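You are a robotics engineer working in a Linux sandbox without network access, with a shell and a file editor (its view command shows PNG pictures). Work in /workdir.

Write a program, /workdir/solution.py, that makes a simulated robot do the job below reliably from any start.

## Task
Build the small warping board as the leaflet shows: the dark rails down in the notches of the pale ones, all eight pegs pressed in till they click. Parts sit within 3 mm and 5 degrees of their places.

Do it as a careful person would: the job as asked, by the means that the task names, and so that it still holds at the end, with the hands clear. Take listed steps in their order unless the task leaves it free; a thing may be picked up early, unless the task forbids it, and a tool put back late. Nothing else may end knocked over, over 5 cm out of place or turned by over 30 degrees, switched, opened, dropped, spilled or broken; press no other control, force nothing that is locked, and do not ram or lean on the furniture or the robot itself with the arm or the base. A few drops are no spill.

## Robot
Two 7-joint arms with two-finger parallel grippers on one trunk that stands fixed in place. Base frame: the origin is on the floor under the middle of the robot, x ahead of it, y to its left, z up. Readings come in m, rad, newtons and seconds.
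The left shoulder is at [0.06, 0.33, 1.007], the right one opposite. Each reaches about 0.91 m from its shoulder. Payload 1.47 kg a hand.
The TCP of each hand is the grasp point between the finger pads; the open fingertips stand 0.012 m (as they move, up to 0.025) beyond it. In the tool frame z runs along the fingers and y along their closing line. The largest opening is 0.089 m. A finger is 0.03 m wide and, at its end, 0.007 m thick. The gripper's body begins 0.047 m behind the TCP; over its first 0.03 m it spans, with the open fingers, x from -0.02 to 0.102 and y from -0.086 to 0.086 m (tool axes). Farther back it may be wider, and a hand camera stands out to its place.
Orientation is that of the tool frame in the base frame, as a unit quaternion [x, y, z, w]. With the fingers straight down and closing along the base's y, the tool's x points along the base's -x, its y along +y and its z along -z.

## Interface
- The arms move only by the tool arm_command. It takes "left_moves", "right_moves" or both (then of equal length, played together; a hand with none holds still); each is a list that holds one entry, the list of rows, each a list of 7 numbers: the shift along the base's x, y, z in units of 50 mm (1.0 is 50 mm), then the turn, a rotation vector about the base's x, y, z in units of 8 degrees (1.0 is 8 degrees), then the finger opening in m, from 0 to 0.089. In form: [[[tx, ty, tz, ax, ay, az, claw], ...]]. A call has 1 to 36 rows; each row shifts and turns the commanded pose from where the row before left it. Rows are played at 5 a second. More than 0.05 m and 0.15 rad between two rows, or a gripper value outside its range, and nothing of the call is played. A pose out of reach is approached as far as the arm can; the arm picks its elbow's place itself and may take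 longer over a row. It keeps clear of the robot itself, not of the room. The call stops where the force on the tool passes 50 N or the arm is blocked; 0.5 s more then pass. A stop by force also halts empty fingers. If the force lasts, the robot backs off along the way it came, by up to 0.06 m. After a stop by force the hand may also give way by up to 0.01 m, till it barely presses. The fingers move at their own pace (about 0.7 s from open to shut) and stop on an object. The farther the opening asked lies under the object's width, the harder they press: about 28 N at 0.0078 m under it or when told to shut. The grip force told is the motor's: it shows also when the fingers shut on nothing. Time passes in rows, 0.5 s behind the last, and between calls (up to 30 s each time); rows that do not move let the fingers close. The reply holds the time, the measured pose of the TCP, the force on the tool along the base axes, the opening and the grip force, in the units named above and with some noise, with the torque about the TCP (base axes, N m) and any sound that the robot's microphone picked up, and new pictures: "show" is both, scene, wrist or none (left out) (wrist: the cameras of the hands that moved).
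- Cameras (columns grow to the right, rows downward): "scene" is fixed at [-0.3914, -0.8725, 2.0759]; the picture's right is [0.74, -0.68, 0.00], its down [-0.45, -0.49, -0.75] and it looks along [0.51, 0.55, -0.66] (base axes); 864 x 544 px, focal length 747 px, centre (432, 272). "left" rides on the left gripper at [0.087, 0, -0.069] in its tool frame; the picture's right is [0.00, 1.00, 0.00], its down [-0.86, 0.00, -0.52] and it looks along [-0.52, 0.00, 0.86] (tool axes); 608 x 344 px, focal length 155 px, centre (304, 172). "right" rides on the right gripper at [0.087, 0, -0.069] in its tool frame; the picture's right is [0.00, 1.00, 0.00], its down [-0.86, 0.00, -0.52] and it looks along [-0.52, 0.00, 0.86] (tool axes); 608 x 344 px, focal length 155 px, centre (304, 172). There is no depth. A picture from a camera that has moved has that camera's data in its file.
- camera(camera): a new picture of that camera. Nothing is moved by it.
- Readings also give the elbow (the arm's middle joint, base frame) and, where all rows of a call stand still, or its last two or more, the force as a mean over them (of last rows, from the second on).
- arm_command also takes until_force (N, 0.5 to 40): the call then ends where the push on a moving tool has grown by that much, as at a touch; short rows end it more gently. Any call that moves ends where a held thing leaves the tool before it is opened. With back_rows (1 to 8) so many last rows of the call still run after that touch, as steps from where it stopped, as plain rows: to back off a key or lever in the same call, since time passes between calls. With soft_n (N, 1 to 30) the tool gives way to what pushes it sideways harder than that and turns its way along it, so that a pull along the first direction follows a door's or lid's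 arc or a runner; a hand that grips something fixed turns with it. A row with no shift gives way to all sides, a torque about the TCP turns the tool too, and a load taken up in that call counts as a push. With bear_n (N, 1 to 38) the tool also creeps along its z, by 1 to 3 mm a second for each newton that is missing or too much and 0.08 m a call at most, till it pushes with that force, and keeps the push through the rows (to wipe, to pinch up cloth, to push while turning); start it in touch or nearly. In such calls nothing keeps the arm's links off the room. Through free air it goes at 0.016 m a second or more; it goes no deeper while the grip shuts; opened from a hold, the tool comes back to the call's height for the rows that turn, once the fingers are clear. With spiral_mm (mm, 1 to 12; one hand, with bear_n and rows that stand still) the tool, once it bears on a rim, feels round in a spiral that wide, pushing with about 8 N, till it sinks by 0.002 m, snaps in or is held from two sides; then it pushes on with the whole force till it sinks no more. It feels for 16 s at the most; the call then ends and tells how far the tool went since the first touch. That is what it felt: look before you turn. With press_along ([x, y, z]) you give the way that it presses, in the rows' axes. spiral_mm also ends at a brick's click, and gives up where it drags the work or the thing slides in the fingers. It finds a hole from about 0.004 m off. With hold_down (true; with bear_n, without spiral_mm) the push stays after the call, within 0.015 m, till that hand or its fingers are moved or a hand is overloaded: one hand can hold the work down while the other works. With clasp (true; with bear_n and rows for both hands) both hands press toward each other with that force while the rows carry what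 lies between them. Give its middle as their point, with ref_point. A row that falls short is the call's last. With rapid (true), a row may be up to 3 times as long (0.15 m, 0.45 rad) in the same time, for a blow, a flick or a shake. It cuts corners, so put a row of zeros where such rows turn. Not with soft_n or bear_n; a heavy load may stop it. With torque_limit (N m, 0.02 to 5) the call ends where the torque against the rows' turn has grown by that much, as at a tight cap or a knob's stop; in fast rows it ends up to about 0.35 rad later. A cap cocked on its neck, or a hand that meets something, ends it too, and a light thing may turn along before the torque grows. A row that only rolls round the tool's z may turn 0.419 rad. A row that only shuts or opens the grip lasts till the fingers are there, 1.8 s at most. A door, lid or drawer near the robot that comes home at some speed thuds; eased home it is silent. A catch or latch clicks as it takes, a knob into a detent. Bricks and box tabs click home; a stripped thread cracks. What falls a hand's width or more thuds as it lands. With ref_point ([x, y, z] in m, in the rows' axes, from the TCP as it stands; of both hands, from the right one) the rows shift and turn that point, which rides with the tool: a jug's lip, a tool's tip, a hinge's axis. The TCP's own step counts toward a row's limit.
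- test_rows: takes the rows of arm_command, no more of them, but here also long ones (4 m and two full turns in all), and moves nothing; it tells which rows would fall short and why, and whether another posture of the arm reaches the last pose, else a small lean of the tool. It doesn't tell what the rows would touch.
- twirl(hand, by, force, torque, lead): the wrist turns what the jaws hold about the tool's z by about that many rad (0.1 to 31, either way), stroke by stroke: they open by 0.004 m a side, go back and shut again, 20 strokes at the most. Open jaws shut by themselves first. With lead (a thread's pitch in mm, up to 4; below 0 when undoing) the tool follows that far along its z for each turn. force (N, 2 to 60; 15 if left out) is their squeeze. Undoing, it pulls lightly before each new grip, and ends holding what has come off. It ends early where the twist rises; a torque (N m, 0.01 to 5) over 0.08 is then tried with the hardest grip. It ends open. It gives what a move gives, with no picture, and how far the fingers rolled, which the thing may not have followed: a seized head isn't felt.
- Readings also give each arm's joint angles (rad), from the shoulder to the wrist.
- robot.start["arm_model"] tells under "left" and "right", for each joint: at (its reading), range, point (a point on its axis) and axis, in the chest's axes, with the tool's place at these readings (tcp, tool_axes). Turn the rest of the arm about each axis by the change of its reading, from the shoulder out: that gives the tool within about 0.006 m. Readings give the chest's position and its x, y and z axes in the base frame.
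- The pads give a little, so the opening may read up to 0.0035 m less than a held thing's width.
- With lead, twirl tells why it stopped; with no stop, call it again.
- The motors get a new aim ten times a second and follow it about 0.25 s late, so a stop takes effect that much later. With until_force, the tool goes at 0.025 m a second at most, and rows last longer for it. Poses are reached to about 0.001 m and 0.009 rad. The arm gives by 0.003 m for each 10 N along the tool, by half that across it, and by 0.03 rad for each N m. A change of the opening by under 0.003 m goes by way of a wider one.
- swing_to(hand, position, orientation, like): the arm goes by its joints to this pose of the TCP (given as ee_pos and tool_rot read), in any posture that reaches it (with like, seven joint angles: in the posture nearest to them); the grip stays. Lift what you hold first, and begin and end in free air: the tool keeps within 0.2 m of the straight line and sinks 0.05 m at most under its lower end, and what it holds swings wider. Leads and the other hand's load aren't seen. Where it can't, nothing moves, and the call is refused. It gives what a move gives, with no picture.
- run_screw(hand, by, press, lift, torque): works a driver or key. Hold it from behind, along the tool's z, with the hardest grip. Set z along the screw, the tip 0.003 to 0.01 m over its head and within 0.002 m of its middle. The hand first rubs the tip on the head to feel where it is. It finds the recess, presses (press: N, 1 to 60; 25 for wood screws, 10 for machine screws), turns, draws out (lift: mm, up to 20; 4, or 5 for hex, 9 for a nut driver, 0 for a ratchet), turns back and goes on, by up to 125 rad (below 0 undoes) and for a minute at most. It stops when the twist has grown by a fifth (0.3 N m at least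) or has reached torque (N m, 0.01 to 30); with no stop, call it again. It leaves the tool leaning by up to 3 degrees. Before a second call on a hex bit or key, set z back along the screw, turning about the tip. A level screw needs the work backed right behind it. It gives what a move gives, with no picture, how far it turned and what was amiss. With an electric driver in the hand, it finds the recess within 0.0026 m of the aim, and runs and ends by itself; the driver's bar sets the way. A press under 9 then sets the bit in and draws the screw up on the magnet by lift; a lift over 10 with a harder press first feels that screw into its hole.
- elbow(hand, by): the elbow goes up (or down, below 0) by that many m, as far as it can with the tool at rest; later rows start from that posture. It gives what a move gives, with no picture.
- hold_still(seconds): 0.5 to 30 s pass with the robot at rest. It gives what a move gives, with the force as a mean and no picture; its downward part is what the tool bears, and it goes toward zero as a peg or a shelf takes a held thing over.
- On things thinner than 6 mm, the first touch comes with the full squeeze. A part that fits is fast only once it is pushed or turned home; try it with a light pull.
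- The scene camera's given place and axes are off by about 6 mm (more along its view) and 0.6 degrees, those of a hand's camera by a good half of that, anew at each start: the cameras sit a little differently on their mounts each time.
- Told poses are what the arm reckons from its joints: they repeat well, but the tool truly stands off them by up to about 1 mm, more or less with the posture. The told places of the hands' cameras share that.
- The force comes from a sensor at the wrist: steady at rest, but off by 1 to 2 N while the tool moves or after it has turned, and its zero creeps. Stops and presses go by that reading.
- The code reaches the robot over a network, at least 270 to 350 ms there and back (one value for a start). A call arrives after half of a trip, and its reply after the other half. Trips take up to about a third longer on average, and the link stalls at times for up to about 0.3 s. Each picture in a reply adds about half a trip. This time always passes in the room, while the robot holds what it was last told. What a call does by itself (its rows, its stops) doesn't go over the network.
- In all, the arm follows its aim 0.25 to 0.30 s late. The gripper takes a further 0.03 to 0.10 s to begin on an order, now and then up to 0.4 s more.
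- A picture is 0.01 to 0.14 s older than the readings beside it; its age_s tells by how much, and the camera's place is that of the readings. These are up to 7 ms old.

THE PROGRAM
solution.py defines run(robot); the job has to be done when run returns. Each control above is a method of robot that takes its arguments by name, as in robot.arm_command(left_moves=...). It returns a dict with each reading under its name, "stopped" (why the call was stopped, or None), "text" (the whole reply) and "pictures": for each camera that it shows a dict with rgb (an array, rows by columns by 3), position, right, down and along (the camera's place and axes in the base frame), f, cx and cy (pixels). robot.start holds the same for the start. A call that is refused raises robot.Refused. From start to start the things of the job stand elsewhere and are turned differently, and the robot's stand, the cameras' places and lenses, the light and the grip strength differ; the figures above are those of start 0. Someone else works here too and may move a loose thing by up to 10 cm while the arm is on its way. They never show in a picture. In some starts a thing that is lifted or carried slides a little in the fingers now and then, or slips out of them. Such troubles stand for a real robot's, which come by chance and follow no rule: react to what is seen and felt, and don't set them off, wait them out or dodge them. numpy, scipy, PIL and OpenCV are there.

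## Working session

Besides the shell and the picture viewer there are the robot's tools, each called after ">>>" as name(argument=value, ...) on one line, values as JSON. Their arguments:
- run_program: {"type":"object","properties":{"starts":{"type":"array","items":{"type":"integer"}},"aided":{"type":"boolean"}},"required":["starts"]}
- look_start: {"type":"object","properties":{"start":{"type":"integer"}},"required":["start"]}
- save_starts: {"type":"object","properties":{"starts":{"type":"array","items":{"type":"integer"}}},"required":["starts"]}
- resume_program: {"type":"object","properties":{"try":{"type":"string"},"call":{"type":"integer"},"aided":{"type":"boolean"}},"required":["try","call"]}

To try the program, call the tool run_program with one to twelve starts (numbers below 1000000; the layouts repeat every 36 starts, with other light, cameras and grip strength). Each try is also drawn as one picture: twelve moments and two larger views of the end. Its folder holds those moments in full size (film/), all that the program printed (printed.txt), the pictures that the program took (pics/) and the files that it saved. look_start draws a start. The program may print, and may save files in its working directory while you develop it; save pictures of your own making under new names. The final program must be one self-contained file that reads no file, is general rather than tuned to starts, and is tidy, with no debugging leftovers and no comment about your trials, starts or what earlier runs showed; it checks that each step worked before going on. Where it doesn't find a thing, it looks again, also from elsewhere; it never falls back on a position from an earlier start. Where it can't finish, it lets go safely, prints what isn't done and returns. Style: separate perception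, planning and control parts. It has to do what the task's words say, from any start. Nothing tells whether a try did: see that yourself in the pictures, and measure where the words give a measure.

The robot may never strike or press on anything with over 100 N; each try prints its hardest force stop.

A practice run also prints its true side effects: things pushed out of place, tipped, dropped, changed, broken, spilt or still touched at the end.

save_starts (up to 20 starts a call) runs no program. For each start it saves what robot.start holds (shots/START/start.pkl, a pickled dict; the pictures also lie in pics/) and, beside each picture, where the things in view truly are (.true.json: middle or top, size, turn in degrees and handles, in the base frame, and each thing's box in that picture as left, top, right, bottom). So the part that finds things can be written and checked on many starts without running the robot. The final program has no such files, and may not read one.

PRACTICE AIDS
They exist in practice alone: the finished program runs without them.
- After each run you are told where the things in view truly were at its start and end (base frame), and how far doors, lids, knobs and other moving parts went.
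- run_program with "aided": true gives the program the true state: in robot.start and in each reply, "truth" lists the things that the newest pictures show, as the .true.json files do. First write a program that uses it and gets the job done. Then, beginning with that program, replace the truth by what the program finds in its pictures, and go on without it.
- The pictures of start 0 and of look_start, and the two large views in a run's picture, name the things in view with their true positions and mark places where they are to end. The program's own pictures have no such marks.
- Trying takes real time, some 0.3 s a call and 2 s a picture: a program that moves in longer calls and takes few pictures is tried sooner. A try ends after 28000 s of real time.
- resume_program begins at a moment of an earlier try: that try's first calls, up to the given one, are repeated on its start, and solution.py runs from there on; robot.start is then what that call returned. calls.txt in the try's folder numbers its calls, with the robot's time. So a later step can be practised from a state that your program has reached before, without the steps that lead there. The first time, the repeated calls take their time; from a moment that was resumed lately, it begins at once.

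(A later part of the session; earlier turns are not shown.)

```bash
cd /workdir/dev; cat src/40_plan.py
```

```text
# =============================================================================
# Planning: reach, clearance, the board's site, and the next step
# =============================================================================

FINGER_TIP = 0.0245  # how far the fingertips stand beyond the TCP
CAMERA_MOUNT = np.array([0.087, 0, -0.069])
OPENING = {"pale": 0.052, "dark": 0.052, "peg": 0.028}
PEG_GRIP_HEIGHT = 0.075
PEG_LEANS = np.array([15, 25, 35, 45]) * DEG
BOARD_HALF_SIZE = np.array([RAIL_LENGTH["pale"], RAIL_LENGTH["dark"]]) / 2

# The steps. Grip and touch are poses of the tool in the body's frame.
Carry = namedtuple("Carry", "body hand grip target joins")
Drag = namedtuple("Drag", "body hand touch shift")
Insert = namedtuple("Insert", "body hand grip hole")


class Reach:
    """Where the arms can bring their tools."""

    def __init__(self, start):
        model = start["arm_model"]
        self.shoulder = {hand: np.add(start["chest position"], model[hand]["point"][0]) for hand in SIDE}
        joints = np.array(model["right"]["point"])
        self.length = np.linalg.norm(joints[3] - joints[0]) + np.linalg.norm(joints[4] - joints[3])
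        wrist_to_tool = np.array(model["right"]["tcp"]) - joints[5]
        self.wrist_back = abs(wrist_to_tool @ model["right"]["axis"][6])
        self.wrist_aside = np.sqrt(wrist_to_tool @ wrist_to_tool - self.wrist_back ** 2)

    def radius(self, hand, points):
        return np.linalg.norm((points - self.shoulder[hand])[..., :2], axis=-1)

    def outward(self, hand, point):
        return bearing(point - self.shoulder[hand])

    def slack(self, hand, tool):
        """How much farther the arm could stretch; below zero if it cannot take the pose."""
        if abs(wrap(tool_yaw(tool) - self.outward(hand, tool.p))) > 125 * DEG:
            return -1.0
        line = tool.p - self.wrist_back * tool.R[:, 2] - self.shoulder[hand]
        across = np.linalg.norm(line @ tool.R[:, :2])
        return self.length - 0.008 - np.hypot(line @ tool.R[:, 2], across - self.wrist_aside)


def tool_yaw(tool):
    return wrap(bearing(tool.R[:, 1]) + np.pi / 2)


def hand_boxes(opening):
    """The fingers, knuckles, body, camera and wrist as boxes in the tool's frame."""
    half = opening / 2
    finger = np.array([[(-0.015, half, -0.012), (0.015, half + 0.007, FINGER_TIP)],
                       [(-0.012, half, -0.012), (0.012, half + 0.014, 0.015)],
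                       [(-0.017, half, -0.030), (0.017, half + 0.023, -0.012)],
                       [(-0.017, half, -0.075), (0.017, half + 0.053, -0.030)]])
    rest = [[(-0.022, -0.052, -0.077), (0.040, 0.052, -0.045)],
            [(0.060, -0.022, -0.130), (0.125, 0.022, -0.047)],
            [(-0.045, -0.055, -0.190), (0.075, 0.055, -0.077)],
            [(-0.135, -0.100, -0.310), (0.060, 0.100, -0.190)]]
    return np.concatenate([finger, finger * (1, -1, 1), rest])


def box_distance(points, boxes):
    """The least distance between any point and any box; below zero inside."""
    excess = np.abs(points[:, None] - boxes.mean(1)) - np.abs(boxes[:, 1] - boxes[:, 0]) / 2
    distances = np.linalg.norm(np.maximum(excess, 0), axis=-1) + np.minimum(excess.max(-1), 0)
    return distances.min(initial=1.0)


def lattice(low, high, spacing):
    axes = [np.linspace(a, b, int(np.ceil((b - a) / spacing)) + 1) for a, b in zip(low, high)]
    return np.stack(np.meshgrid(*axes), -1).reshape(-1, len(axes))


CLOUDS = {kind: lattice(*BOUNDS[kind], 0.0101) for kind in BOXES}
CLOUDS["peg"] = np.vstack([circle_samples(z * UP, PEG_RADIUS, 8)[:, :3] for z in np.linspace(0, PEG_LENGTH, 10)])


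class Space:
    """The obstacles on the table, as points."""

    def __init__(self, bench, without=()):
        self.table_z = bench.table_z
        clouds = [body.pose(CLOUDS[body.kind]) for body in bench.resting if body not in without]
        if bench.leaflet:
            depth, width = bench.leaflet.half_size
            y, z = lattice((-width, 0), (width, 0.28), 0.015).T
            clouds.append(bench.leaflet.pose(np.stack([0.65 * z - depth, y, z], 1)))
        self.points = np.vstack(clouds + [np.empty((0, 3))])

    def _clearance(self, pose, boxes):
        points = pose.local(self.points)
        near = ((points > boxes.min((0, 1)) - 0.03) & (points < boxes.max((0, 1)) + 0.03)).all(1)
        return min(box_distance(points[near], boxes), 0.03)

    def hand_clearance(self, tool, opening):
        boxes = hand_boxes(opening)
        lowest = tool.p[2] + (boxes[-4:] * tool.R[2]).min(1).sum(1).min()
        return min(self._clearance(tool, boxes), lowest - self.table_z)

    def body_clearance(self, kind, pose):
        return self._clearance(pose, BOUNDS[kind][None])


def footprint(kind, pose):
    bar = pose @ BAR[kind]
    size = BAR_SIZE[kind]
    return Area(Pose.level(bar.p, bar.yaw), np.array([max(size[0] * np.hypot(*bar.R[:2, 0]), size[1]), size[1]]) / 2)


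def gap_between(a, b):
    """The gap between two areas along the side that parts them best; below zero if they overlap."""
    axes = np.hstack([a.pose.R[:2, :2], b.pose.R[:2, :2]])
    extents = np.concatenate([a.half_size, b.half_size]) @ np.abs(axes.T @ axes)
    return (np.abs((a.pose.p - b.pose.p)[:2] @ axes) - extents).max()


def slots(site, kind):
    """The two places of that kind of rail in a board whose middle is the site."""
    if kind == "pale":
        return [site @ Pose((0, sign * NOTCH_AT["dark"], 0)) for sign in (1, -1)]
    return [site @ Pose.level((sign * NOTCH_AT["pale"], 0, 0), np.pi / 2) for sign in (1, -1)]


def reversed_rail(pose):
    return pose @ Pose.level((0, 0, 0), np.pi)


def joints(kind, pose):
    return pose([(-NOTCH_AT[kind], 0, 0), (NOTCH_AT[kind], 0, 0)])


def offset_from(rail, slot):
    """How far the rail's joints are from their places in a slot, whichever way round it lies."""
    own, wanted = joints(rail.kind, rail.pose), joints(rail.kind, slot)
    return min(np.linalg.norm(own - ends, axis=1).max() for ends in (wanted, wanted[::-1]))


def peg_tool(tip, yaw, lean):
    """The tool that holds an upright peg whose tip is at that point."""
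    tool = tool_pose(tip + PEG_GRIP_HEIGHT * UP, yaw, lean)
    return tool.shifted(-tool.R @ PAD_MIDDLE)


def upright_tool(tool, in_hand, tip):
    """The tool pose nearest to the given one that holds a peg upright with its tip at that point."""
    axis = (tool @ in_hand).R[:, 2]
    tool = tool.turned(unit(np.cross(axis, UP)) * np.arccos(np.clip(axis[2], -1, 1)))
    return tool.shifted(tip - tool(in_hand.p))


def side_grips(kind):
    """(cost, tool in the body's frame) for the ways to hold a lying body by its sides."""
    leans, places = ((0, 25, 45, 52), (-0.018, -0.005, 0.01, -0.03)) if kind == "peg" else (
        (0, 15, 30, 42), np.arange(-3, 4) * 0.025)
    for lean, along, yaw in itertools.product(np.array(leans) * DEG, places, (0, np.pi)):
        lowest = FINGER_TIP * np.cos(lean) + 0.015 * np.sin(lean)
        tool = tool_pose((along - 0.007 * np.sin(lean) * np.cos(yaw), 0, lowest + 0.0018 - BAR_SIZE[kind][2] / 2),
                         yaw, lean)
        cost = 60 * abs(along - places[0]) + lean if kind == "peg" else (lean / (22 * DEG)) ** 2 + (along / 0.025) ** 2
        yield cost, BAR[kind] @ tool


def cheapest(options):
    return min(options, key=lambda option: option[0], default=(np.inf, None))


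class Planner:
    """Chooses the next step from the state of the bench, and the ways to carry it out."""

    def __init__(self, bench, reach):
        self.bench, self.reach = bench, reach
        self.troubles = []  # (hand, tool pose) where something went wrong

    def next_step(self):
        """The next step in the leaflet's order, or None if there is none."""
        return self.peg_step() if len(self.bench.frame) == 4 else self.rail_step()

    # ---- ways through the air -----------------------------------------------

    def route(self, hand, start, goal, opening):
        """Poses that lead to the goal as low as is safe: up, across and down."""
        space = Space(self.bench)
        load = self.bench.load if self.bench.load and self.bench.load.hand == hand else None

        def room(tool):
            free = min(space.hand_clearance(tool, opening), 0.012 + self.reach.slack(hand, tool))
            if load:
                held = Body(load.body.kind, tool @ load.pose)
                free = min(free, space.body_clearance(held.kind, held.pose),
                           held.corners()[:, 2].min() - space.table_z)
            return free

        def least_room(way, enough):
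            least = 1.0
            for a, b in zip(way, way[1:]):
                length = np.linalg.norm(b.p - a.p) + 0.15 * np.linalg.norm(rotation_vector(b.R @ a.R.T))
                for share in np.linspace(0, 1, int(length / 0.012) + 2):
                    least = min(least, room(a.toward(b, share)))
                    if least <= enough:
                        return least
            return least

        outward = self.reach.outward(hand, (start.p + goal.p) / 2)
        turn = wrap(tool_yaw(goal) - outward) - wrap(tool_yaw(start) - outward)
        best = (-np.inf, None)
        for height in np.arange(min(start.p[2], goal.p[2]), max(start.p[2], goal.p[2]) + 0.16, 0.012):
            up, over = (pose.at_height(max(pose.p[2], height)) for pose in (start, goal))
            middle = up.turned(turn / 2 * UP).toward(over.turned(-turn / 2 * UP), 0.5)
            for detour in (0, -0.04, 0.04, -0.09):
                way = [up, middle.shifted(detour * heading(outward)), over]
                if load and detour < 0 and way[1].p[0] < self.bench.table_limits[0, 0] + 0.12:
                    continue
                free = least_room(way, best[0] + 0.001)
                if free > best[0] + 0.001:
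                    best = (free, way if detour or abs(turn) > 2.5 else way[::2])
                if best[0] > 0.009:
                    return [pose for pose in best[1] if min(np.linalg.norm(pose.p - end.p)
                                                           for end in (start, goal)) > 1e-6
                            or pose is way[1]] + [goal]
        return best[1] + [goal]

    # ---- the site -----------------------------------------------------------

    def margin_on_table(self, area):
        extent = np.abs(area.pose.R[:2, :2]) @ area.half_size
        low, high = self.bench.table_limits
        return min((area.pose.p[:2] - extent - low).min(), (high - area.pose.p[:2] - extent).min())

    def gap_to_fixtures(self, area):
        fixtures = [footprint("stand", self.bench.stand.pose)] + [self.bench.leaflet] * bool(self.bench.leaflet)
        return min(gap_between(area, fixture) for fixture in fixtures)

    def sits_in(self, rail, slot, tolerance):
        return self.bench.lies_flat(rail) and offset_from(rail, slot) < tolerance

    def board(self):
        """The middle of the two pale rails."""
        first, second = self.bench.of_kind("pale")
        skew = wrap(second.pose.yaw - first.pose.yaw, np.pi)
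        return Pose.level((first.pose.p + second.pose.p) / 2, first.pose.yaw + skew / 2)

    def crossings(self):
        """The two places of dark rails across the pale rails' notches, as those lie now."""
        first, second = (joints("pale", rail.pose) for rail in self.bench.of_kind("pale"))
        if (first[1] - first[0]) @ (second[1] - second[0]) < 0:
            second = second[::-1]
        return [Pose.level((a + b) / 2, bearing(b - a)) for a, b in zip(first, second)]

    def joined_rails(self):
        """The dark rails that lie in the notches of both pale rails."""
        return [rail for rail in self.bench.of_kind("dark")
                if any(self.sits_in(rail, slot, 0.003) for slot in self.crossings())]

    def _strain(self, points):
        """For each hand and point, a cost that grows as the arm has to stretch."""
        radii = np.array([self.reach.radius(hand, np.array(points)) for hand in SIDE])
        return (np.maximum(radii - 0.72, 0) / 0.1) ** 2 + 20 * (radii > 0.845)

    def _site_cost(self, site):
        area = Area(site, BOARD_HALF_SIZE)
        margin, gap = self.margin_on_table(area), self.gap_to_fixtures(area)
        if margin < 0.006 or gap < 0.012:
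            return np.inf
        cost = 2 * ramp(margin, 0.05, 0) + ramp(gap, 0.04, 0)
        holes = site([(x * sx, NOTCH_AT["dark"] * sy, 0) for x in (NOTCH_AT["pale"], INNER_HOLE_AT)
                      for sx in (-1, 1) for sy in (-1, 1)])
        sockets = [socket.seat for socket in self.bench.sockets]
        strain = np.maximum(self._strain(sockets)[:, :, None], self._strain(holes)[:, None]).min(0)
        cost += 0.6 * strain[linear_sum_assignment(strain)].sum()
        places = slots(site, "pale")
        cost += sum(1.5 * (max(min(self.reach.radius(hand, slot.p) for hand in SIDE) - 0.70, 0) / 0.05) ** 2
                    for slot in places)
        cost += sum(1.5 for rail in self.bench.of_kind("pale")
                    if not any(self.sits_in(rail, slot, 0.001) for slot in places))
        cost += sum(1.5 for rail in self.bench.of_kind("dark")
                    if gap_between(area, footprint("dark", rail.pose)) < 0.008)
        return cost

    def choose_site(self):
        """The place for the board that needs few moves and little stretching, or None."""
        pales = self.bench.of_kind("pale")
        sites = [slot for rail in pales if self.bench.lies_flat(rail) for slot in slots(rail.pose, "pale")]
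        for site in sites:
            if all(any(self.sits_in(rail, slot, 0.012) for slot in slots(site, "pale")) for rail in pales):
                if np.isfinite(self._site_cost(site)):
                    return site
        near = self.bench.table_limits[0, 0]
        sites += [Pose.level((x, y, self.bench.rail_z), yaw * DEG)
                  for x in np.arange(near + 0.118, near + 0.22, 0.012)
                  for y in np.arange(-0.3, 0.3, 0.02) for yaw in (90, 80, 100, 70, 110)]
        costs = np.array([self._site_cost(site) for site in sites])
        for index in np.argsort(costs)[:np.isfinite(costs).sum()]:
            if all(self._can_reach(kind, slot) for kind in RAIL_LENGTH for slot in slots(sites[index], kind)):
                return sites[index]
        return None

    # ---- taking things and laying them down ---------------------------------

    def _can_reach(self, kind, pose):
        return any(self.reach.slack(hand, pose @ grip) > 0.008 for _, grip in side_grips(kind) for hand in SIDE
                   if abs(grip.p[0]) < (0.06 if kind == "pale" else 0.035))

    def _tool_cost(self, space, hand, tool, opening):
        slack = self.reach.slack(hand, tool)
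        if slack < 0 or (free := space.hand_clearance(tool, opening)) < 0.002:
            return np.inf
        twist = wrap(tool_yaw(tool) - self.reach.outward(hand, tool.p))
        troubles = sum(other == hand and np.linalg.norm((pose.p - tool.p)[:2]) < 0.04
                       and np.linalg.norm(pose.R - tool.R) < 0.3 for other, pose in self.troubles)
        return 2 * ramp(slack, 0.03, 0) + 4 * ramp(free, 0.010, 0) + 0.25 * twist ** 2 + troubles ** 2

    def best_yaw(self, space, hand, tool, axis_point):
        """(cost, tool) after the best turn of a tool that holds a peg about the peg's upright axis."""
        straight = self.reach.outward(hand, axis_point) - tool_yaw(tool)
        tools = [tool.turned((straight + turn * DEG) * UP, axis_point) for turn in range(-120, 121, 12)]
        return cheapest((self._tool_cost(space, hand, turned, OPENING["peg"]), turned) for turned in tools)

    def _pickups(self, body, pose, hands=SIDE):
        """(cost, hand, grip) for the ways to take the body if it were at that pose."""
        space = Space(self.bench, [body])
        if body.holder:
            options = [(cost + 2 * lean, hand, pose.inverse() @ tool) for hand in hands for lean in PEG_LEANS
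                       for cost, tool in [self.best_yaw(space, hand, peg_tool(pose.p, 0, lean), pose.p)]]
        else:
            options = [(cost + self._tool_cost(space, hand, pose @ grip, OPENING[body.kind]), hand, grip)
                       for cost, grip in side_grips(body.kind) for hand in hands]
        return [option for option in options if np.isfinite(option[0])]

    def _carry(self, body, pickups, place, joins, space):
        """(cost, step) that takes the body to the place in one grip."""
        targets = [place] if body.kind == "peg" else [place, reversed_rail(place)]
        return cheapest((cost + self._tool_cost(space, hand, target @ grip, OPENING[body.kind])
                         + 0.5 * abs(wrap((target @ BAR[body.kind]).yaw - body.bar.yaw)),
                         Carry(body, hand, grip, target, joins))
                        for cost, hand, grip in pickups for target in targets)

    def _park(self, body, site, toward, leads_on):
        """A step that lays the body on a free place (off the site, if given) for which leads_on(place) holds."""
        pickups = self._pickups(body, body.pose)
        if not pickups:
            return self._drag(body)
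        others = [footprint(other.kind, other.pose) for other in self.bench.resting
                  if other is not body and other.holder is None] + [Area(site, BOARD_HALF_SIZE)] * bool(site)
        places = [Body(body.kind, lying_pose(body.kind, point, yaw, self.bench.table_z))
                  for point in lattice(*self.bench.table_limits, 0.025)
                  for yaw in np.arange(12 if body.kind == "peg" else 6) * np.pi / 6]
        places.sort(key=lambda place: np.linalg.norm(place.bar.p - body.bar.p) + np.linalg.norm(place.bar.p - toward.p)
                    + 0.1 * abs(wrap(place.bar.yaw - toward.yaw, np.pi)) + 0.3 * self._strain([place.bar.p]).min())
        space = Space(self.bench, [body])
        for place in places:
            area = footprint(body.kind, place.pose)
            if (self.margin_on_table(area) > (0.05 if body.kind == "peg" else 0.01)
                    and self.gap_to_fixtures(area) > 0.02 and all(gap_between(area, other) > 0.02 for other in others)):
                cost, step = self._carry(body, pickups, place.pose, False, space)
                if np.isfinite(cost) and leads_on(place.pose):
                    return step
        return self._drag(body)

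    def _drag(self, body):
        """A pull with the fingertips on a body that no hand can grip, to where one can."""
        space, (length, _, height) = Space(self.bench, [body]), BAR_SIZE[body.kind]
        touches = []
        for hand, along, turn, lean in itertools.product(
                SIDE, (0, -0.02, 0.02, -0.055, 0.055, -0.088, 0.088), range(-90, 91, 15), (25, 45)):
            if abs(along) < length / 2:
                spot = body.bar((along, 0, height / 2))
                tool = tool_pose(spot, self.reach.outward(hand, spot) + turn * DEG, lean * DEG)
                tool = tool.shifted(-tool.R @ (-0.014, 0, FINGER_TIP))
                touches.append((self._tool_cost(space, hand, tool.raised(0.003), 0) + (along / 0.04) ** 2, hand, tool))
        cost, hand, tool = cheapest(touches)
        options = []
        for stroke, angle in itertools.product([0.03] if body.kind == "peg" else [0.04, 0.08, 0.12], range(0, 360, 30)):
            shift = stroke * heading(angle * DEG)
            place = body.pose.shifted(shift)
            area = footprint(body.kind, place)
            if (np.isfinite(cost + self._tool_cost(space, hand, tool.shifted(shift).raised(0.003), 0))
                    and self.margin_on_table(area) > -0.001 and self.gap_to_fixtures(area) > 0.015):
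                bumps = sum(space.body_clearance(body.kind, body.pose.shifted(share * shift)) < 0.003
                            for share in (0.33, 0.67, 1))
                grip_cost = min(cheapest(self._pickups(body, place))[0], 30)
                options.append((grip_cost + 10 * bumps + 20 * self.reach.radius(hand, place.p),
                                Drag(body, hand, body.pose.inverse() @ tool, shift)))
        return cheapest(options)[1]

    # ---- rails --------------------------------------------------------------

    def _park_rail(self, rail, site, slot):
        later = Space(self.bench, self.bench.rails)
        return self._park(rail, site, slot, lambda place: np.isfinite(
            self._carry(rail, self._pickups(rail, place), slot, False, later)[0]))

    def _fill(self, site, rails, places, joins):
        """The step that brings one of the rails to one of the places, or clears the way for it."""
        options = []
        for rail in rails:
            pickups, space = self._pickups(rail, rail.pose), Space(self.bench, [rail])
            for slot in places:
                in_way = [other for other in self.bench.rails if other is not rail
                          and (rail.kind, other.kind) != ("dark", "pale")
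                          and gap_between(footprint(rail.kind, slot), footprint(other.kind, other.pose)) < 0.008]
                cost, step = self._carry(rail, pickups, slot, joins, space)
                cost = min(cost, 50) + 100 * len(in_way) + 10 * np.linalg.norm(slot.p - rail.pose.p)
                options.append((cost, step if cost < 50 else None, rail, slot, in_way))
        for _, step, rail, slot, in_way in sorted(options, key=lambda option: option[0]):
            if in_way:
                rail = in_way[0]
                slot = min(slots(site, rail.kind), key=lambda place: np.linalg.norm(place.p - rail.pose.p))
            step = step or self._park_rail(rail, site if in_way else None, slot)
            if step:
                return step
        return None

    def rail_step(self):
        """The next step toward the frame; a rail that lies on top of others goes first."""
        joined, pales = self.joined_rails(), self.bench.of_kind("pale")
        site = self.board() if joined else self.choose_site()
        if site is None:
            return None
        rails = [rail for rail in pales if not joined
                 and not any(self.sits_in(rail, slot, 0.0015) for slot in slots(site, "pale"))]
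        if rails:
            places = [slot for slot in slots(site, "pale") if not any(self.sits_in(rail, slot, 0.0015) for rail in pales)]
        else:
            rails = [rail for rail in self.bench.of_kind("dark") if rail not in joined]
            places = [slot for slot in self.crossings() if not any(self.sits_in(rail, slot, 0.003) for rail in joined)]
        joins = rails != pales
        top = max(self.bench.rails, key=lambda rail: rail.pose.p[2])
        if top.pose.p[2] < self.bench.rail_z + 0.003:
            return self._fill(site, rails, places, joins)
        if top in rails:
            return self._fill(site, [top], places, joins)
        return self._park_rail(top, site, slots(site, top.kind)[0])

    def joint_target(self, rail, rough):
        """The exact place near a rough one where the rail fits the pale rails as they lie now."""
        if rail.kind == "dark":
            places = slots(self.board(), "dark")
        else:
            other = next(pale for pale in self.bench.of_kind("pale") if pale is not rail)
            places = [other.pose @ Pose((0, sign * 2 * NOTCH_AT["dark"], 0)) for sign in (1, -1)]
        place = min(places, key=lambda pose: np.linalg.norm(pose.p - rough.p))
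        return place if place.R[:, 0] @ rough.R[:, 0] > 0 else reversed_rail(place)

    def seating_tool(self, tool, heights):
        """The tool that holds a dark rail's joints at those heights, lining up the one now nearest to a rim.

        A joint meets rims twice: as it enters its notch, and again halfway down.
        """
        held = tool @ self.bench.load.pose
        joint = min(joints("dark", held), key=lambda point: abs(wrap(point[2] - self.bench.rail_z, RAIL_HEIGHT / 2)))
        _, notch, rail = cheapest((np.linalg.norm(notch - joint), notch, rail)
                                  for rail in self.bench.of_kind("pale") for notch in joints("pale", rail.pose))
        square = Pose.level(notch, held.yaw + wrap(rail.pose.yaw - held.yaw, np.pi / 2))
        tilt = rotation([0, (heights[0] - heights[1]) / (2 * NOTCH_AT["dark"]), 0])
        return square @ Pose(np.mean(heights) * UP - held.local(joint), tilt) @ self.bench.load.pose.inverse()

    # ---- pegs ---------------------------------------------------------------

    def open_holes(self):
        """The holes without a fastened peg; those at the corners come first."""
        return [hole for hole in self.bench.holes if self.bench.peg_in(hole) not in self.bench.fastened]

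    def seated_tool(self, hand, tool, in_hand, hole, space):
        """(cost, tool) for the best pose of a tool whose peg is home in the hole."""
        return self.best_yaw(space, hand, upright_tool(tool, in_hand, hole.seat), hole.seat)

    def vantage(self, hand, goal):
        """A pose near the goal from which the held peg shows against the table inside the frame."""
        board, above, space = self.board(), goal.raised(TENON_LENGTH + 0.02), Space(self.bench)
        shoulder = (above @ self.bench.load.pose)(TENON_LENGTH * UP)
        sight = shoulder - above(CAMERA_MOUNT)
        backdrop = shoulder + sight * (board.p[2] - shoulder[2]) / min(sight[2], -0.1)
        for limits in np.array([(0.06, 0.02, 1), (0.03, 0.0, 1), (0.075, 0.035, 1)]):
            tool = above.shifted(board(np.clip(board.local(backdrop), -limits, limits)) - backdrop)
            if (np.isfinite(self._tool_cost(space, hand, tool, OPENING["peg"]))
                    and space.body_clearance("peg", tool @ self.bench.load.pose) > 0.01):
                return tool
        return above

    def _insert(self, peg, pose, holes, hands=SIDE):
        """(cost, step) that takes the peg, if it were at that pose, to one of the holes in one grip."""
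        space = Space(self.bench, [peg])
        return cheapest((cost + self.seated_tool(hand, pose @ grip, grip.inverse(), hole, space)[0],
                         Insert(peg, hand, grip, hole))
                        for cost, hand, grip in self._pickups(peg, pose, hands) if grip.R[2, 2] < -np.cos(48 * DEG)
                        for hole in holes)

    def _stray_peg_step(self, peg, due):
        """A step for a peg that stands loose in a hole of the board, or lies about."""
        holes = [hole for hole in due if self.bench.peg_in(hole) is (peg if peg.holder else None)]
        cost, step = self._insert(peg, peg.pose, holes)
        if np.isfinite(cost):
            return step
        if peg.holder:
            return None
        holes += [socket for socket in self.bench.sockets if not self.bench.peg_in(socket)]
        cost, step = self._insert(peg, peg.pose, holes)
        if np.isfinite(cost):
            return step
        return self._park(peg, self.board(), Pose(self.board().p),
                          lambda place: np.isfinite(self._insert(peg, place, holes)[0]))

    def peg_step(self):
        """The next peg and its hole, such that the pegs left can still reach the holes left."""
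        holes = self.open_holes()
        due = [hole for hole in holes if hole.holder.kind == holes[0].holder.kind]
        pegs = self.bench.with_pegs(self.bench.stand)[1:]
        for peg in self.bench.pegs:
            if peg not in pegs + self.bench.fastened + self.bench.lost and (step := self._stray_peg_step(peg, due)):
                return step
        if not pegs:
            return None
        seats = [hole.seat for hole in holes]
        strain = np.maximum(self._strain([peg.pose.p for peg in pegs])[:, :, None], self._strain(seats)[:, None])
        options = []
        for (h, hand), (i, peg), (j, hole) in itertools.product(enumerate(SIDE), enumerate(pegs), enumerate(holes)):
            if hole in due and not self.bench.peg_in(hole):
                rest = np.delete(np.delete(strain.min(0), i, 0), j, 1)
                cost = (strain[h, i, j] + rest[linear_sum_assignment(rest)].sum()
                        + 8 * np.linalg.norm(peg.pose.p - self.board().p) + 2 * self.reach.radius(hand, peg.pose.p)
                        - 3 * np.linalg.norm(hole.seat - self.bench.stand.pose.p))
                options.append((cost, hand, peg, hole))
        best = (np.inf, None)
        for cost, hand, peg, hole in sorted(options, key=lambda option: option[0]):
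            if cost + 2 > best[0]:
                break
            handling, step = self._insert(peg, peg.pose, [hole], [hand])
            best = cheapest([best, (cost + handling, step)])
        return best[1]
```

```bash
cd /workdir/dev; cat src/50_control.py src/90_debug.py
```

```text
# =============================================================================
# Control: moving one arm
# =============================================================================

FAST, STEADY, SLOW, CREEPING = 0.04, 0.025, 0.005, 0.0015  # metres per row
MAX_ROWS, ROW_SHIFT, ROW_TURN = 36, 0.05, 8 * DEG


class Setback(Exception):
    """A step did not go as planned; the job has to take stock before it goes on."""


class Arm:
    """Moves one hand to poses and keeps its newest readings."""

    def __init__(self, robot, hand):
        self.robot, self.hand = robot, hand
        self.reply = robot.start
        self.error = Pose()
        self.opening = WIDEST_OPENING
        self.held_width = None
        self.clicked = False  # whether a click was heard since the fingers last shut
        self._aim = self.told

    @property
    def told(self):
        turn = Rotation.from_quat(self.reply[f"{self.hand}_tool_rot"])
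        return Pose(self.reply[f"{self.hand}_ee_pos"], turn.as_matrix())

    @property
    def pose(self):
        """The tool's pose, corrected by what the hand's camera last showed."""
        return Pose(self.told.p + self.error.p, self.error.R @ self.told.R)

    @property
    def gap(self):
        return self.reply[f"{self.hand}_finger_gap"]

    @property
    def joints(self):
        return self.reply[f"{self.hand}_joint angles"]

    @property
    def is_twisted(self):
        """Whether the upper arm or the forearm has rolled over, which brings joints near their limits."""
        return abs(self.joints[2]) > 1.5 or abs(self.joints[4]) > 2

    def correct(self, told, seen):
        self.error = Pose(seen.p - told.p, seen.R @ told.R.T)

    def _call(self, control, **arguments):
        try:
            self.reply = getattr(self.robot, control)(**arguments)
        except self.robot.Refused as refusal:
            self._aim = self.told
            raise Setback(f"the robot refused a move: {refusal}") from refusal
        self.clicked |= any(word in str(self.reply.get("heard")) for word in ("snap", "click"))
        if self.reply["stopped"] or control != "arm_command" or "bear_n" in arguments:
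            self._aim = self.told
        if self.held_width and (self.gap < self.held_width - 0.005 or "left the tool" in str(self.reply["stopped"])):
            self.held_width = None
            raise Setback(f"a part slipped out of the {self.hand} hand")

    def _rest(self, count):
        return [[0.0] * 6 + [self.opening]] * count

    def _rows_to(self, goal, pace):
        goal = Pose(goal.p - self.error.p, self.error.R.T @ goal.R)
        shift, turn = goal.p - self._aim.p, rotation_vector(goal.R @ self._aim.R.T)
        count = int(max(np.linalg.norm(shift) / pace, np.linalg.norm(turn) / min(0.14, 5 * pace))) + 1
        self._aim = goal
        row = np.concatenate([shift / ROW_SHIFT, turn / ROW_TURN]) / count
        return [row.tolist() + [self.opening]] * count

    def _play(self, rows, show="none", **options):
        """Plays rows, and tells why they were stopped, if they were."""
        for first in range(0, len(rows), MAX_ROWS):
            self._call("arm_command", **{f"{self.hand}_moves": [rows[first:first + MAX_ROWS]]}, **options,
                       show=show if first + MAX_ROWS >= len(rows) else "none")
            if self.reply["stopped"]:
                break
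        return self.reply["stopped"]

    def move(self, *goals, pace=FAST, look=False):
        """Goes through free air along the goals, pausing at each corner."""
        for way in (goals, goals[-1:]):
            rows = [row for goal in way for row in self._rows_to(goal, pace) + self._rest(1)]
            stopped = self._play(rows + self._rest(2 * look), "wrist" if look else "none")
            if stopped:
                raise Setback(f"the {self.hand} arm was {stopped}")
            miss = self._aim.inverse() @ self.told
            if np.linalg.norm(miss.p) < 0.0025 and np.linalg.norm(rotation_vector(miss.R)) < 0.02:
                self._aim = self._aim.toward(self.told, 0.3)
                return
            self._aim = self.told
        raise Setback(f"the {self.hand} arm does not reach its goal")

    def swing(self, goal, posture):
        """Goes to a goal high in the air by the joints, in the posture nearest to the given one."""
        self._call("swing_to", hand=self.hand, position=goal.p.tolist(),
                   orientation=Rotation.from_matrix(goal.R).as_quat().tolist(), like=list(posture))

    def raise_elbow(self):
        """Brings the elbow back over the arm if it has wandered out sideways, toward the room."""
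        if abs(self.joints[2]) > 0.3:
            self._call("elbow", hand=self.hand, by=0.2)

    def settle(self, goal, points, tolerance, tries=5):
        """Comes down on the goal afresh until the points (tool frame) are that near their places."""
        for attempt in range(tries):
            miss = (self.pose(points) - goal(points))[:, :2]
            if np.linalg.norm(miss, axis=1).max() < tolerance * (1 + attempt / tries):
                return
            self.move(goal.shifted(0.002 * UP + 0.0007 * heading(2.4 * attempt)), goal)

    def feel(self, *goals, force, pace=SLOW):
        """Goes along the goals, and tells whether it met that much force on the way."""
        rows = [row for goal in goals for row in self._rows_to(goal, pace) + self._rest(min(len(goals), 2))]
        return bool(self._play(rows, until_force=force))

    def push(self, *goals, pace=SLOW):
        """Aims at goals beyond a contact, so that the arm's spring presses."""
        self._play([row for goal in goals for row in self._rows_to(goal, pace)] + self._rest(2))

    def probe(self, *goals):
        """Goes gently along the goals, and gives the upward force on the tool at rest there."""
        self._play([row for goal in goals for row in self._rows_to(goal, SLOW) + self._rest(1)] + self._rest(2))
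        self._aim = self._aim.shifted((self.told.p - self._aim.p) * (0.5, 0.5, 0))
        return self.reply[f"{self.hand}_force"][2]

    def feel_round(self, millimetres):
        """Bears down and feels for a hole in a spiral that wide."""
        self._play(self._rest(8), bear_n=14, press_along=[0, 0, -1], spiral_mm=millimetres)

    def set_opening(self, opening):
        if opening != self.opening:
            self.opening, self.held_width = opening, None
            self._play(self._rest(1))

    def grip(self, width):
        """Shuts the fingers, and tells whether they hold something that wide."""
        self.set_opening(0.0)
        self.clicked = False
        self.held_width = width if abs(self.gap - width) < 0.004 else None
        return bool(self.held_width)

    def picture(self):
        if self.hand not in self.reply.get("pictures", {}):
            self._play(self._rest(2), show="wrist")
        return self.reply["pictures"].pop(self.hand)




# ---- development recorder (not part of the final program) ----
import pickle as _pk, traceback as _tb, time as _tm
np.set_printoptions(precision=1, suppress=True, linewidth=250)
_LOG = []; _REC = []; _ST = {'t': 0, 'n': 0, 'truth': None}
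_CAP = 1800
def _log(*a): _LOG.append(f"[{_ST['n']} {_ST['t']}] " + ' '.join(str(x) for x in a))
class _Proxy:
    def __init__(s, r): s._r = r; s.start = r.start; s.Refused = r.Refused; _REC.append(('start', {}, {**r.start, 'pictures': dict(r.start.get('pictures', {}))}))
    def __getattr__(s, n):
        def call(**kw):
            r = getattr(s._r, n)(**kw); _REC.append((n, kw, {**r, 'pictures': dict(r.get('pictures', {}))}))
            _ST['n'] += 1; _ST['t'] = r.get('time', _ST['t'])
            if _ST['t'] > _CAP and not _ST.get('capped'): _ST['capped'] = 1; raise RuntimeError('time cap')
            if r.get('truth'): _ST['truth'] = r['truth']
            if r.get('stopped') and 'as much as was asked' not in r['stopped'] and 'sank and bears' not in r['stopped']: _log('STOPPED', r['stopped'])
            if r.get('heard'): _log('heard', r['heard'])
            ex = {k: v for k, v in r.items() if not k.startswith(('left_', 'right_', 'stopped in row', 'chest', 'left joints', 'right joints')) and k not in ('stopped', 'text', 'time', 'truth', 'pictures', 'heard')}
            if ex and n != 'elbow': _log('EXTRA', ex)
            return r
        return call
def _ps(p): return f"{p.p*1000}y{p.yaw/DEG:.1f}"
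def _ts(p): return f"{p.p*1000}y{tool_yaw(p)/DEG:.0f}l{np.arcsin(p.R[2,0])/DEG:.0f}"
def _fmt(x):
    if isinstance(x, Pose): return _ts(x) if x.R[2, 2] < -0.2 else _ps(x)
    if isinstance(x, Body): return x.kind + (_ps(x.pose) if x.kind != 'peg' else f"{x.pose.p*1000}ax{x.pose.R[:,2]*10}")
    if isinstance(x, Arm): return x.hand
    if isinstance(x, tuple) and hasattr(x, '_fields'): return type(x).__name__ + '(' + ' '.join(_fmt(v) for v in x) + ')'
    if isinstance(x, (list, tuple)): return '[' + ' '.join(_fmt(v) for v in x) + ']'
    if isinstance(x, np.ndarray): return str(x * 1000).replace('\n', '')
    if isinstance(x, float): return f'{x:.4f}'
    return str(x) if not isinstance(x, View) else 'V'
def _wrap(cls, name, before=None, after=None):
    if not hasattr(cls, name): return
    f = getattr(cls, name)
    def g(self, *a, **k):
        c = before(self, *a, **k) if before else None
        t = _tm.process_time(); r = f(self, *a, **k); _ST['dt'] = _tm.process_time() - t
        if after: after(self, r, c, *a, **k)
        return r
    setattr(cls, name, g)
_fit = fit
def fit(*a, **k):
    _ST['ag'] = _fit(*a, **k); return _ST['ag']
def _force(a): return np.array(a.reply.get(f"{a.hand}_mean force", a.reply[f"{a.hand}_force"]))
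def _terr(x):
    T = _ST['truth']; T = T.get('things', T) if isinstance(T, dict) else T
    d = [x.bar.p - t['centre'] for t in T or [] if x.kind in t['name'] and (x.kind == 'stand') == ('stand' in t['name'])]
    return min(d, key=np.linalg.norm) * 1000 if d else None
def _after_track(b, r, old, views, *a, **k):
    held = b.load.body if b.load else None
    s = ' '.join(f"{x.kind[:2]}{'*' if x is held else ''}{int(g.share*100)}/{g.expected}" for x, g in _ST['ag'].items() if g.expected or x is held)
    _log(f"  track {_ST['dt']:.1f}s", s, 'gone', _fmt(r[1]) if r[1] else '')
    if b.load and old:
        d = old.pose.inverse() @ b.load.pose
        _log('  load moved', held.kind, d.p * 1000, 'deg', rotation_vector(d.R) / DEG, 'in tool', b.load.pose.p * 1000, 'err', _terr(held), 'seen', held in r[0])
    if not b.fastened:
        A, B = b.of_kind('pale'); j = A.pose.local(joints('pale', B.pose)); j = j[np.argsort(j[:, 0])]
        if abs(abs(j[0, 1]) - .144) < .01 and abs(j[0, 2]) < .001: _log('  pales: shear %.2f spacing %.2f %.2f' % (j[:, 0].mean() * 1000, *(np.abs(j[:, 1]) * 1000 - 144)))
_wrap(Bench, 'track', lambda b, *a, **k: b.load, _after_track)
_wrap(Bench, 'level_off', lambda b, x, t: None if b.lies_flat(x) else _log('  level_off', x.kind, (x.bar([(-BAR_SIZE[x.kind][0] / 3, 0, 0), (BAR_SIZE[x.kind][0] / 3, 0, 0)])[:, 2] - b.table_z - BAR_SIZE[x.kind][2] / 2) * 1000))
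for _c, _ns in ((Planner, 'next_step'), (Bench, 'discover calibrate')):
    for _n in _ns.split(): _wrap(_c, _n, None, lambda s, r, c, *a, _n=_n, **k: _log(_n, f"{_ST['dt']:.1f}s", _fmt(r)))
_wrap(Bench, 'search', None, lambda b, r, c, v, x, **k: _log('search', f"{_ST['dt']:.1f}s", r, _fmt(x), 'in', x.holder and x.holder.kind, 'err', _terr(x)))
_wrap(Bench, 'measure_surroundings', None, lambda b, r, c, *a: _log('table', round(b.table_z, 4), _fmt(b.table_limits), _fmt(b.leaflet), 'err', *[_terr(x) for x in b.rails]))
_wrap(Arm, 'feel', None, lambda a, r, c, *g, **k: _log('  feel' + 'WAY' * (len(g) > 1), r, 'off', (a.pose.p - g[-1].p) * 1000, 'F', _force(a)))
_wrap(Arm, 'push', None, lambda a, r, c, *g, **k: None if k.get('pace', 0) > .006 else _log('  push off', (a.pose.p - g[-1].p) * 1000, 'z %.1f' % (a.pose.p[2] * 1000), 'F', _force(a)))
_wrap(Arm, 'feel_round', lambda a, *x, **k: a.pose.p, lambda a, r, c, *g, **k: _log('  press', g, k, 'went', (a.pose.p - c) * 1000, 'z %.1f' % (a.pose.p[2] * 1000), 'F', _force(a)))
_wrap(Arm, 'raise_elbow', lambda a: (a.joints[2], a.reply[a.hand + '_elbow'], a.told.p), lambda a, r, c: c[0] != a.joints[2] and _log('  elbow', a.hand, c[0], c[1], '->', a.joints[2], a.reply[a.hand + '_elbow'], (a.told.p - c[2]) * 1000))
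_wrap(Arm, 'settle', lambda *a, **k: _ST['n'], lambda a, r, c, goal, pts, *x, **k: _log('  settle', _ST['n'] - c, _fmt(a.pose(pts) - goal(pts))))
_wrap(Job, 'seat', None, lambda j, r, c, *a: _log('SEAT', r))
_wrap(Job, 'take_stock', lambda *a, **k: _log('TAKE STOCK'))
_si = Setback.__init__
def _sinit(s, *a):
    _si(s, *a); _log('SETBACK', *a); _ST['sb'] = _ST.get('sb', 0) + 1
    if _ST['sb'] == 12: raise RuntimeError('too many setbacks')
Setback.__init__ = _sinit
_run = run
def run(robot):
    try: _run(_Proxy(robot))
    except Exception: _log(_tb.format_exc()); print('CRASH', _tb.format_exc().splitlines()[-1])
    finally:
        if not getattr(robot, 'start', {}).get('replay'):
            open('log.txt', 'w').write('\n'.join(_LOG) + '\n'); _pk.dump(_REC, open('rec.pkl', 'wb'))
```

```bash
cd /workdir/dev; cat src/60_job.py
```

```text
# =============================================================================
# The job
# =============================================================================

LOOK_DOWN = 31 * DEG  # the lean at which a hand's camera looks straight down
ELBOW_UP_POSTURE = (0, -0.6, 0, 2.5, 0, 1.0, 0)
MAX_STEPS, MAX_MISSES = 70, 45


class Job:
    """Looks, plans one step, carries it out and checks it, until the board is built."""

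    def __init__(self, robot):
        self.arms = {hand: Arm(robot, hand) for hand in SIDE}
        self.bench = Bench()
        self.reach = Reach(robot.start)
        self.planner = Planner(self.bench, self.reach)
        self.doubted = set()

    # ---- moving about -------------------------------------------------------

    def station(self, hand):
        """Where a hand overlooks the table."""
        return tool_pose(self.reach.shoulder[hand] + (0.43, -0.03 * SIDE[hand], 0.04), 0, LOOK_DOWN)

    def rest_pose(self, hand):
        """Where a hand is out of the other's way."""
        return tool_pose(self.reach.shoulder[hand] + (0.28, 0.03 * SIDE[hand], 0), 0)

    def ahead(self, hand):
        """Where the upper arm stands upright, so that the arm can change its posture without swinging out."""
        return tool_pose(self.reach.shoulder[hand] + (0.47, -0.05 * SIDE[hand], 0.04), 0)

    def unfold(self, arm):
        """Brings a hand in from its side, turns its camera outward, and puts the arm in its usual posture."""
        ahead = self.ahead(arm.hand)
        inward = Pose((0.7 * arm.pose.p[0] + 0.3 * ahead.p[0], *ahead.p[1:]), arm.pose.R)
        half_turn = -SIDE[arm.hand] * np.sign(arm.joints[6]) * np.pi / 2
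        arm.move(inward.turned(0.4 * half_turn * UP), Pose(ahead.p, arm.pose.R).turned(half_turn * UP), ahead)
        arm.raise_elbow()
        arm.swing(ahead, ELBOW_UP_POSTURE)

    def go(self, arm, goal, look=False):
        """Takes a hand to a pose in free air."""
        if not arm.held_width:
            arm.raise_elbow()
        way = self.planner.route(arm.hand, arm.pose, goal, arm.gap)
        arm.move(*way, pace=STEADY if arm.held_width else FAST, look=look)

    def withdraw(self, arm, goal):
        """Takes an empty hand to a pose high up near the robot."""
        if np.linalg.norm(arm.pose.p - goal.p) < 0.01:
            return
        try:
            self.go(arm, goal)
            if arm.is_twisted:
                self.go(arm, self.ahead(arm.hand))
                arm.swing(self.ahead(arm.hand), ELBOW_UP_POSTURE)
                self.go(arm, goal)
        except Setback:
            if arm.pose.p[2] < self.bench.table_z + 0.19:
                raise
            arm.swing(goal, ELBOW_UP_POSTURE)

    def withdraw_both(self, offset=0.0):
        """Takes the hands to their stations, the one that is farther out first."""
        for arm in sorted(self.arms.values(), key=lambda arm: -self.reach.radius(arm.hand, arm.pose.p)):
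            self.withdraw(arm, self.station(arm.hand).shifted(offset * np.array([1, -1.5 * SIDE[arm.hand], 0])))

    def travel(self, arm, goal):
        """Takes a hand to a pose over the table from where it is to look."""
        for other in self.arms.values():
            if other is not arm:
                self.withdraw(other, self.rest_pose(other.hand))
        self.go(arm, goal, look=True)

    # ---- looking ------------------------------------------------------------

    def view(self, arm):
        picture = arm.picture()
        return self.bench.view(arm.hand, picture, arm.told)

    def overview(self, offset=0.0):
        self.withdraw_both(offset)
        return [self.view(arm) for arm in self.arms.values()]

    def get_acquainted(self, offset):
        """Finds everything, and calibrates the hand cameras on the rails."""
        overview = self.overview(offset)
        if not self.bench.discover(overview):
            raise Setback("not all of the rails are to be seen")
        views = list(overview)
        for hand, arm in self.arms.items():
            y = SIDE[hand] * np.clip(SIDE[hand] * self.planner.board().p[1], 0.0, 0.1)
            spot = (self.reach.shoulder[hand][0] + 0.55, y, self.bench.table_z + 0.16)
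            for yaw, lean in ((80, 0), (-20, 0), (-120, 0), (-35, 35)):
                self.travel(arm, tool_pose(spot, SIDE[hand] * yaw * DEG, lean * DEG))
                views.append(self.view(arm))
        if not self.bench.calibrate(views):
            raise Setback("the pictures do not agree with each other")
        if not self.bench.search(overview, self.bench.stand):
            raise Setback("the peg stand is not to be seen")
        self.bench.track(overview)
        self.bench.measure_surroundings(overview)

    def look(self, arm, *needed):
        """Brings the bench up to date with a picture in which the needed things have to show."""
        view = self.view(arm)
        seen, gone = self.bench.track([view])
        arm.correct(view.told_tool, view.tool)
        amiss = [body for body in needed if body not in seen] + [body for body in gone if body not in self.doubted]
        if amiss:
            self.doubted.update(amiss)
            raise Setback(f"a {NAMES[amiss[0].kind]} is not where it was")

    def lookouts(self, point, spread):
        """Three close views of the table around a point."""
        hand = min(SIDE, key=lambda hand: self.reach.radius(hand, point))
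        outward = self.reach.outward(hand, point)
        middle = self.reach.shoulder[hand] + np.clip(self.reach.radius(hand, point) - 0.05, 0.5, 0.68) * heading(outward)
        views = []
        for turn in (60, 180, 300):
            spot = middle + spread * heading(outward + turn * DEG)
            self.travel(self.arms[hand], tool_pose((*spot[:2], self.bench.table_z + 0.15), outward, LOOK_DOWN))
            views.append(self.view(self.arms[hand]))
        return views

    def search(self, views):
        for group in self.bench.groups(self.bench.lost):
            if self.bench.search(views, group[0]):
                self.bench.track(views)

    def take_stock(self):
        """Looks over the table, and finds again whatever has moved: first where it was, then all along."""
        views = self.overview()
        seen, gone = self.bench.track(views)
        if not self.bench.fastened and any(rail in gone for rail in self.bench.frame):
            self.bench.frame = []
        for body in self.bench.resting:
            if body in gone or body not in seen:
                self.bench.lose(body)
        if all(body.kind != "peg" or body.holder for body in self.bench.lost):
            self.search(views)
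        (near, right), (_, left) = self.bench.table_limits
        points = [group[0].bar.p for group in self.bench.groups(self.bench.lost)]
        points += [np.array([near + 0.18, y, 0]) for y in np.linspace(left - 0.08, right + 0.15, 4)]
        for point in points:
            if self.bench.lost:
                views = self.lookouts(point, 0.06)
                self.bench.track(views)
                self.search(views)

    # ---- taking and letting go ----------------------------------------------

    def grasp(self, arm, body, grip):
        """Looks at a body from close by, lowers the open fingers around it and closes them."""
        arm.set_opening(OPENING[body.kind])
        self.travel(arm, (body.pose @ grip).raised(0.045))
        self.look(arm, body)
        tool = body.pose @ grip
        arm.move(tool.at_height(arm.pose.p[2]))
        blocked = arm.feel(tool, force=6) and arm.pose.p[2] > tool.p[2] + 0.003
        if blocked or not arm.grip(BAR_SIZE[body.kind][1]):
            arm.set_opening(OPENING[body.kind])
            self.rise(arm)
            body.holder = None
            self.bench.lose(body)
            raise Setback(f"the fingers did not get hold of a {NAMES[body.kind]}")
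        origin = next((hole for hole in self.bench.sockets + self.bench.holes if self.bench.peg_in(hole) is body), body.pose)
        self.bench.load = Load(arm.hand, body, arm.pose.inverse() @ body.pose, origin)
        body.holder = None

    def release(self, arm):
        load, self.bench.load = self.bench.load, None
        load.body.pose = arm.pose @ load.pose
        arm.set_opening(OPENING[load.body.kind])

    def rise(self, arm):
        """Lifts the open fingers clear of what lies between them, as far as the arm can."""
        arm.push(arm.pose.raised(0.055), pace=STEADY)

    def empty_hands(self):
        """Puts a held body back where it came from; failing that, sets it down where it is."""
        if not self.bench.load:
            return
        hand, body, _, origin = self.bench.load
        arm = self.arms[hand]
        if arm.held_width and origin:
            self.bench.load = self.bench.load._replace(origin=None)
            if isinstance(origin, Hole):
                self.enter(arm, origin)
            else:
                self.travel(arm, (origin @ self.bench.load.pose.inverse()).raised(0.04))
        if arm.held_width:
            arm.feel(arm.pose.at_height(self.bench.table_z + 0.02), force=5)
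        self.release(arm)
        self.bench.lose(body)
        self.rise(arm)

    # ---- the steps ----------------------------------------------------------

    def drag(self, arm, step):
        arm.set_opening(0.0)
        self.travel(arm, (step.body.pose @ step.touch).raised(0.03))
        self.look(arm, step.body)
        touch = step.body.pose @ step.touch
        arm.move(touch.raised(0.02))
        if not arm.feel(touch.raised(-0.008), force=4):
            raise Setback("the fingertips found nothing to pull")
        pressing = arm.pose.raised(-0.004)
        arm.push(pressing, pressing.shifted(step.shift))
        step.body.pose = step.body.pose.shifted(step.shift)
        self.bench.lose(step.body)
        self.rise(arm)
        self.take_stock()

    def carry(self, arm, step):
        body, target = step.body, step.target
        self.grasp(arm, body, step.grip)
        for attempt in range(2):
            goal = target @ self.bench.load.pose.inverse()
            self.travel(arm, goal.raised(0.045).shifted(-0.03 * (body.kind == "dark") * heading(tool_yaw(goal))))
            self.look(arm, body, *(self.bench.of_kind("pale") if step.joins else ()))
            if step.joins:
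                target = self.planner.joint_target(body, target)
            notched = step.joins and body.kind == "dark"
            if self.seat(arm, target) if notched else self.lay(arm, target, step.joins):
                break
        else:
            raise Setback(f"a {NAMES[body.kind]} does not go down into its place")
        self.release(arm)
        self.rise(arm)
        self.look(arm, body)

    def lay(self, arm, target, precisely):
        """Lowers the held body onto the table; tells whether it got there."""
        goal = target @ self.bench.load.pose.inverse()
        arm.move(goal.raised(0.03))
        if arm.feel(goal.raised(0.001), force=5) and arm.pose.p[2] > goal.p[2] + 0.004:
            return False
        if precisely:
            arm.settle(goal.raised(0.001), joints("pale", self.bench.load.pose), 0.0004)
        return True

    def seat(self, arm, target):
        """Lowers a dark rail into the notches in small steps, one end ahead; tells whether it got down.

        Where it bears on a rim it is lifted, aimed anew by a picture, and tried a little to the side.
        """
        goal = target @ self.bench.load.pose.inverse()
        heights = max(np.array([(0.024, 0.029), (0.029, 0.024)]),
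                      key=lambda heights: self.reach.slack(arm.hand, self.planner.seating_tool(goal, heights)))

        def aim():
            return self.planner.seating_tool(arm.pose, np.maximum(heights, 0.0025))

        arm.move(goal.raised(0.035))
        force = unloaded = arm.probe(aim())
        misses = 0
        while heights.max() > 0.002:
            if force < unloaded + 1.2:
                heights = heights - 0.0014
                force = arm.probe(aim())
            elif (misses := misses + 1) < MAX_MISSES:
                self.look(arm)
                beside = aim().shifted(0.00025 * np.sqrt((misses - 1) % 12) * heading(2.4 * misses))
                force = arm.probe(arm.pose.raised(0.002), beside.raised(0.0045), beside)
            else:
                break
        else:
            goal = aim().raised(-0.0025)
            arm.push(goal.raised(-0.004), goal)
            if arm.pose.p[2] < goal.p[2] + 0.002:
                return True
        arm.push(arm.pose.raised(0.03))
        return False

    def enter(self, arm, hole):
        """Brings the held peg's tenon into a hole, feeling round for it if it lands on the rim."""
        for spiral in (4, 7, 10):
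            arm.push(arm.pose.raised(TENON_LENGTH + 0.012), pace=2 * SLOW)
            cost, goal = self.planner.seated_tool(arm.hand, arm.pose, self.bench.load.pose, hole, Space(self.bench))
            if not np.isfinite(cost):
                break
            in_board = hole in self.bench.holes
            self.travel(arm, self.planner.vantage(arm.hand, goal) if in_board else goal.raised(TENON_LENGTH + 0.02))
            self.look(arm, hole.holder)
            goal = upright_tool(goal, self.bench.load.pose, hole.seat)
            self.go(arm, goal.raised(TENON_LENGTH + 0.006))
            arm.feel(goal.raised(0.004), force=5)
            if arm.pose.p[2] > goal.p[2] + 0.010:
                arm.feel_round(spiral)
            if arm.clicked or arm.pose.p[2] < goal.p[2] + 0.010:
                return
        raise Setback("a peg does not find its hole")

    def insert(self, arm, step):
        peg, hole = step.body, step.hole
        self.grasp(arm, peg, step.grip)
        if self.bench.load.origin is not hole:
            self.enter(arm, hole)
        home = arm.pose.raised(hole.seat[2] - arm.pose(self.bench.load.pose.p)[2])
        for depth in (0.008, 0.013, 0.018):
            if hole in self.bench.holes and not arm.clicked:
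                arm.push(home.raised(-depth))
        arm.push(home.raised(0.001))
        self.release(arm)
        if arm.clicked:
            peg.pose, peg.holder = Pose(hole.seat), hole.holder
            self.bench.fastened.append(peg)
        else:
            self.bench.lose(peg)
        self.rise(arm)
        if not arm.clicked:
            self.take_stock()

    # ---- the whole ----------------------------------------------------------

    def next_step(self):
        if not self.bench.fastened:
            joined = self.planner.joined_rails()
            self.bench.frame = self.bench.of_kind("pale") + joined if joined else []
        return None if any(body.kind != "peg" for body in self.bench.lost) else self.planner.next_step()

    def work(self):
        """Goes on step by step; after a setback, and before it stops, it takes stock."""
        actions = {Carry: self.carry, Drag: self.drag, Insert: self.insert}
        in_doubt, idle = False, 0
        for count in range(MAX_STEPS):
            step = None
            try:
                if self.bench.table_limits is None:
                    self.get_acquainted(0.02 * (count % 4))
                elif in_doubt:
                    self.empty_hands()
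                    self.take_stock()
                step = self.next_step()
                if step:
                    actions[type(step)](self.arms[step.hand], step)
                    self.doubted.clear()
                elif in_doubt and (idle >= 2 or not self.planner.open_holes()):
                    return
                in_doubt, idle = not step, 0 if step else idle + 1
            except Setback as setback:
                print(f"Taking stock: {setback}.")
                in_doubt = True
                if step:
                    self.planner.troubles.append((step.hand, self.arms[step.hand].pose))

    def finish(self):
        """Lets go, takes the hands clear, and says how far the job got."""
        for attempt in range(3):
            with contextlib.suppress(Setback):
                self.empty_hands()
                self.withdraw_both()
                break
        if len(self.bench.frame) < 4:
            print("Not done: the four rails are not joined, and no peg is in.")
        elif self.planner.open_holes():
            print(f"Not done: {len(self.planner.open_holes())} of the eight pegs have not clicked in.")
        else:
            print("Done: the rails are joined, and all eight pegs have clicked.")


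def run(robot):
    job = Job(robot)
    try:
        for arm in job.arms.values():
            with contextlib.suppress(Setback):
                job.unfold(arm)
        job.work()
    finally:
        job.finish()
```

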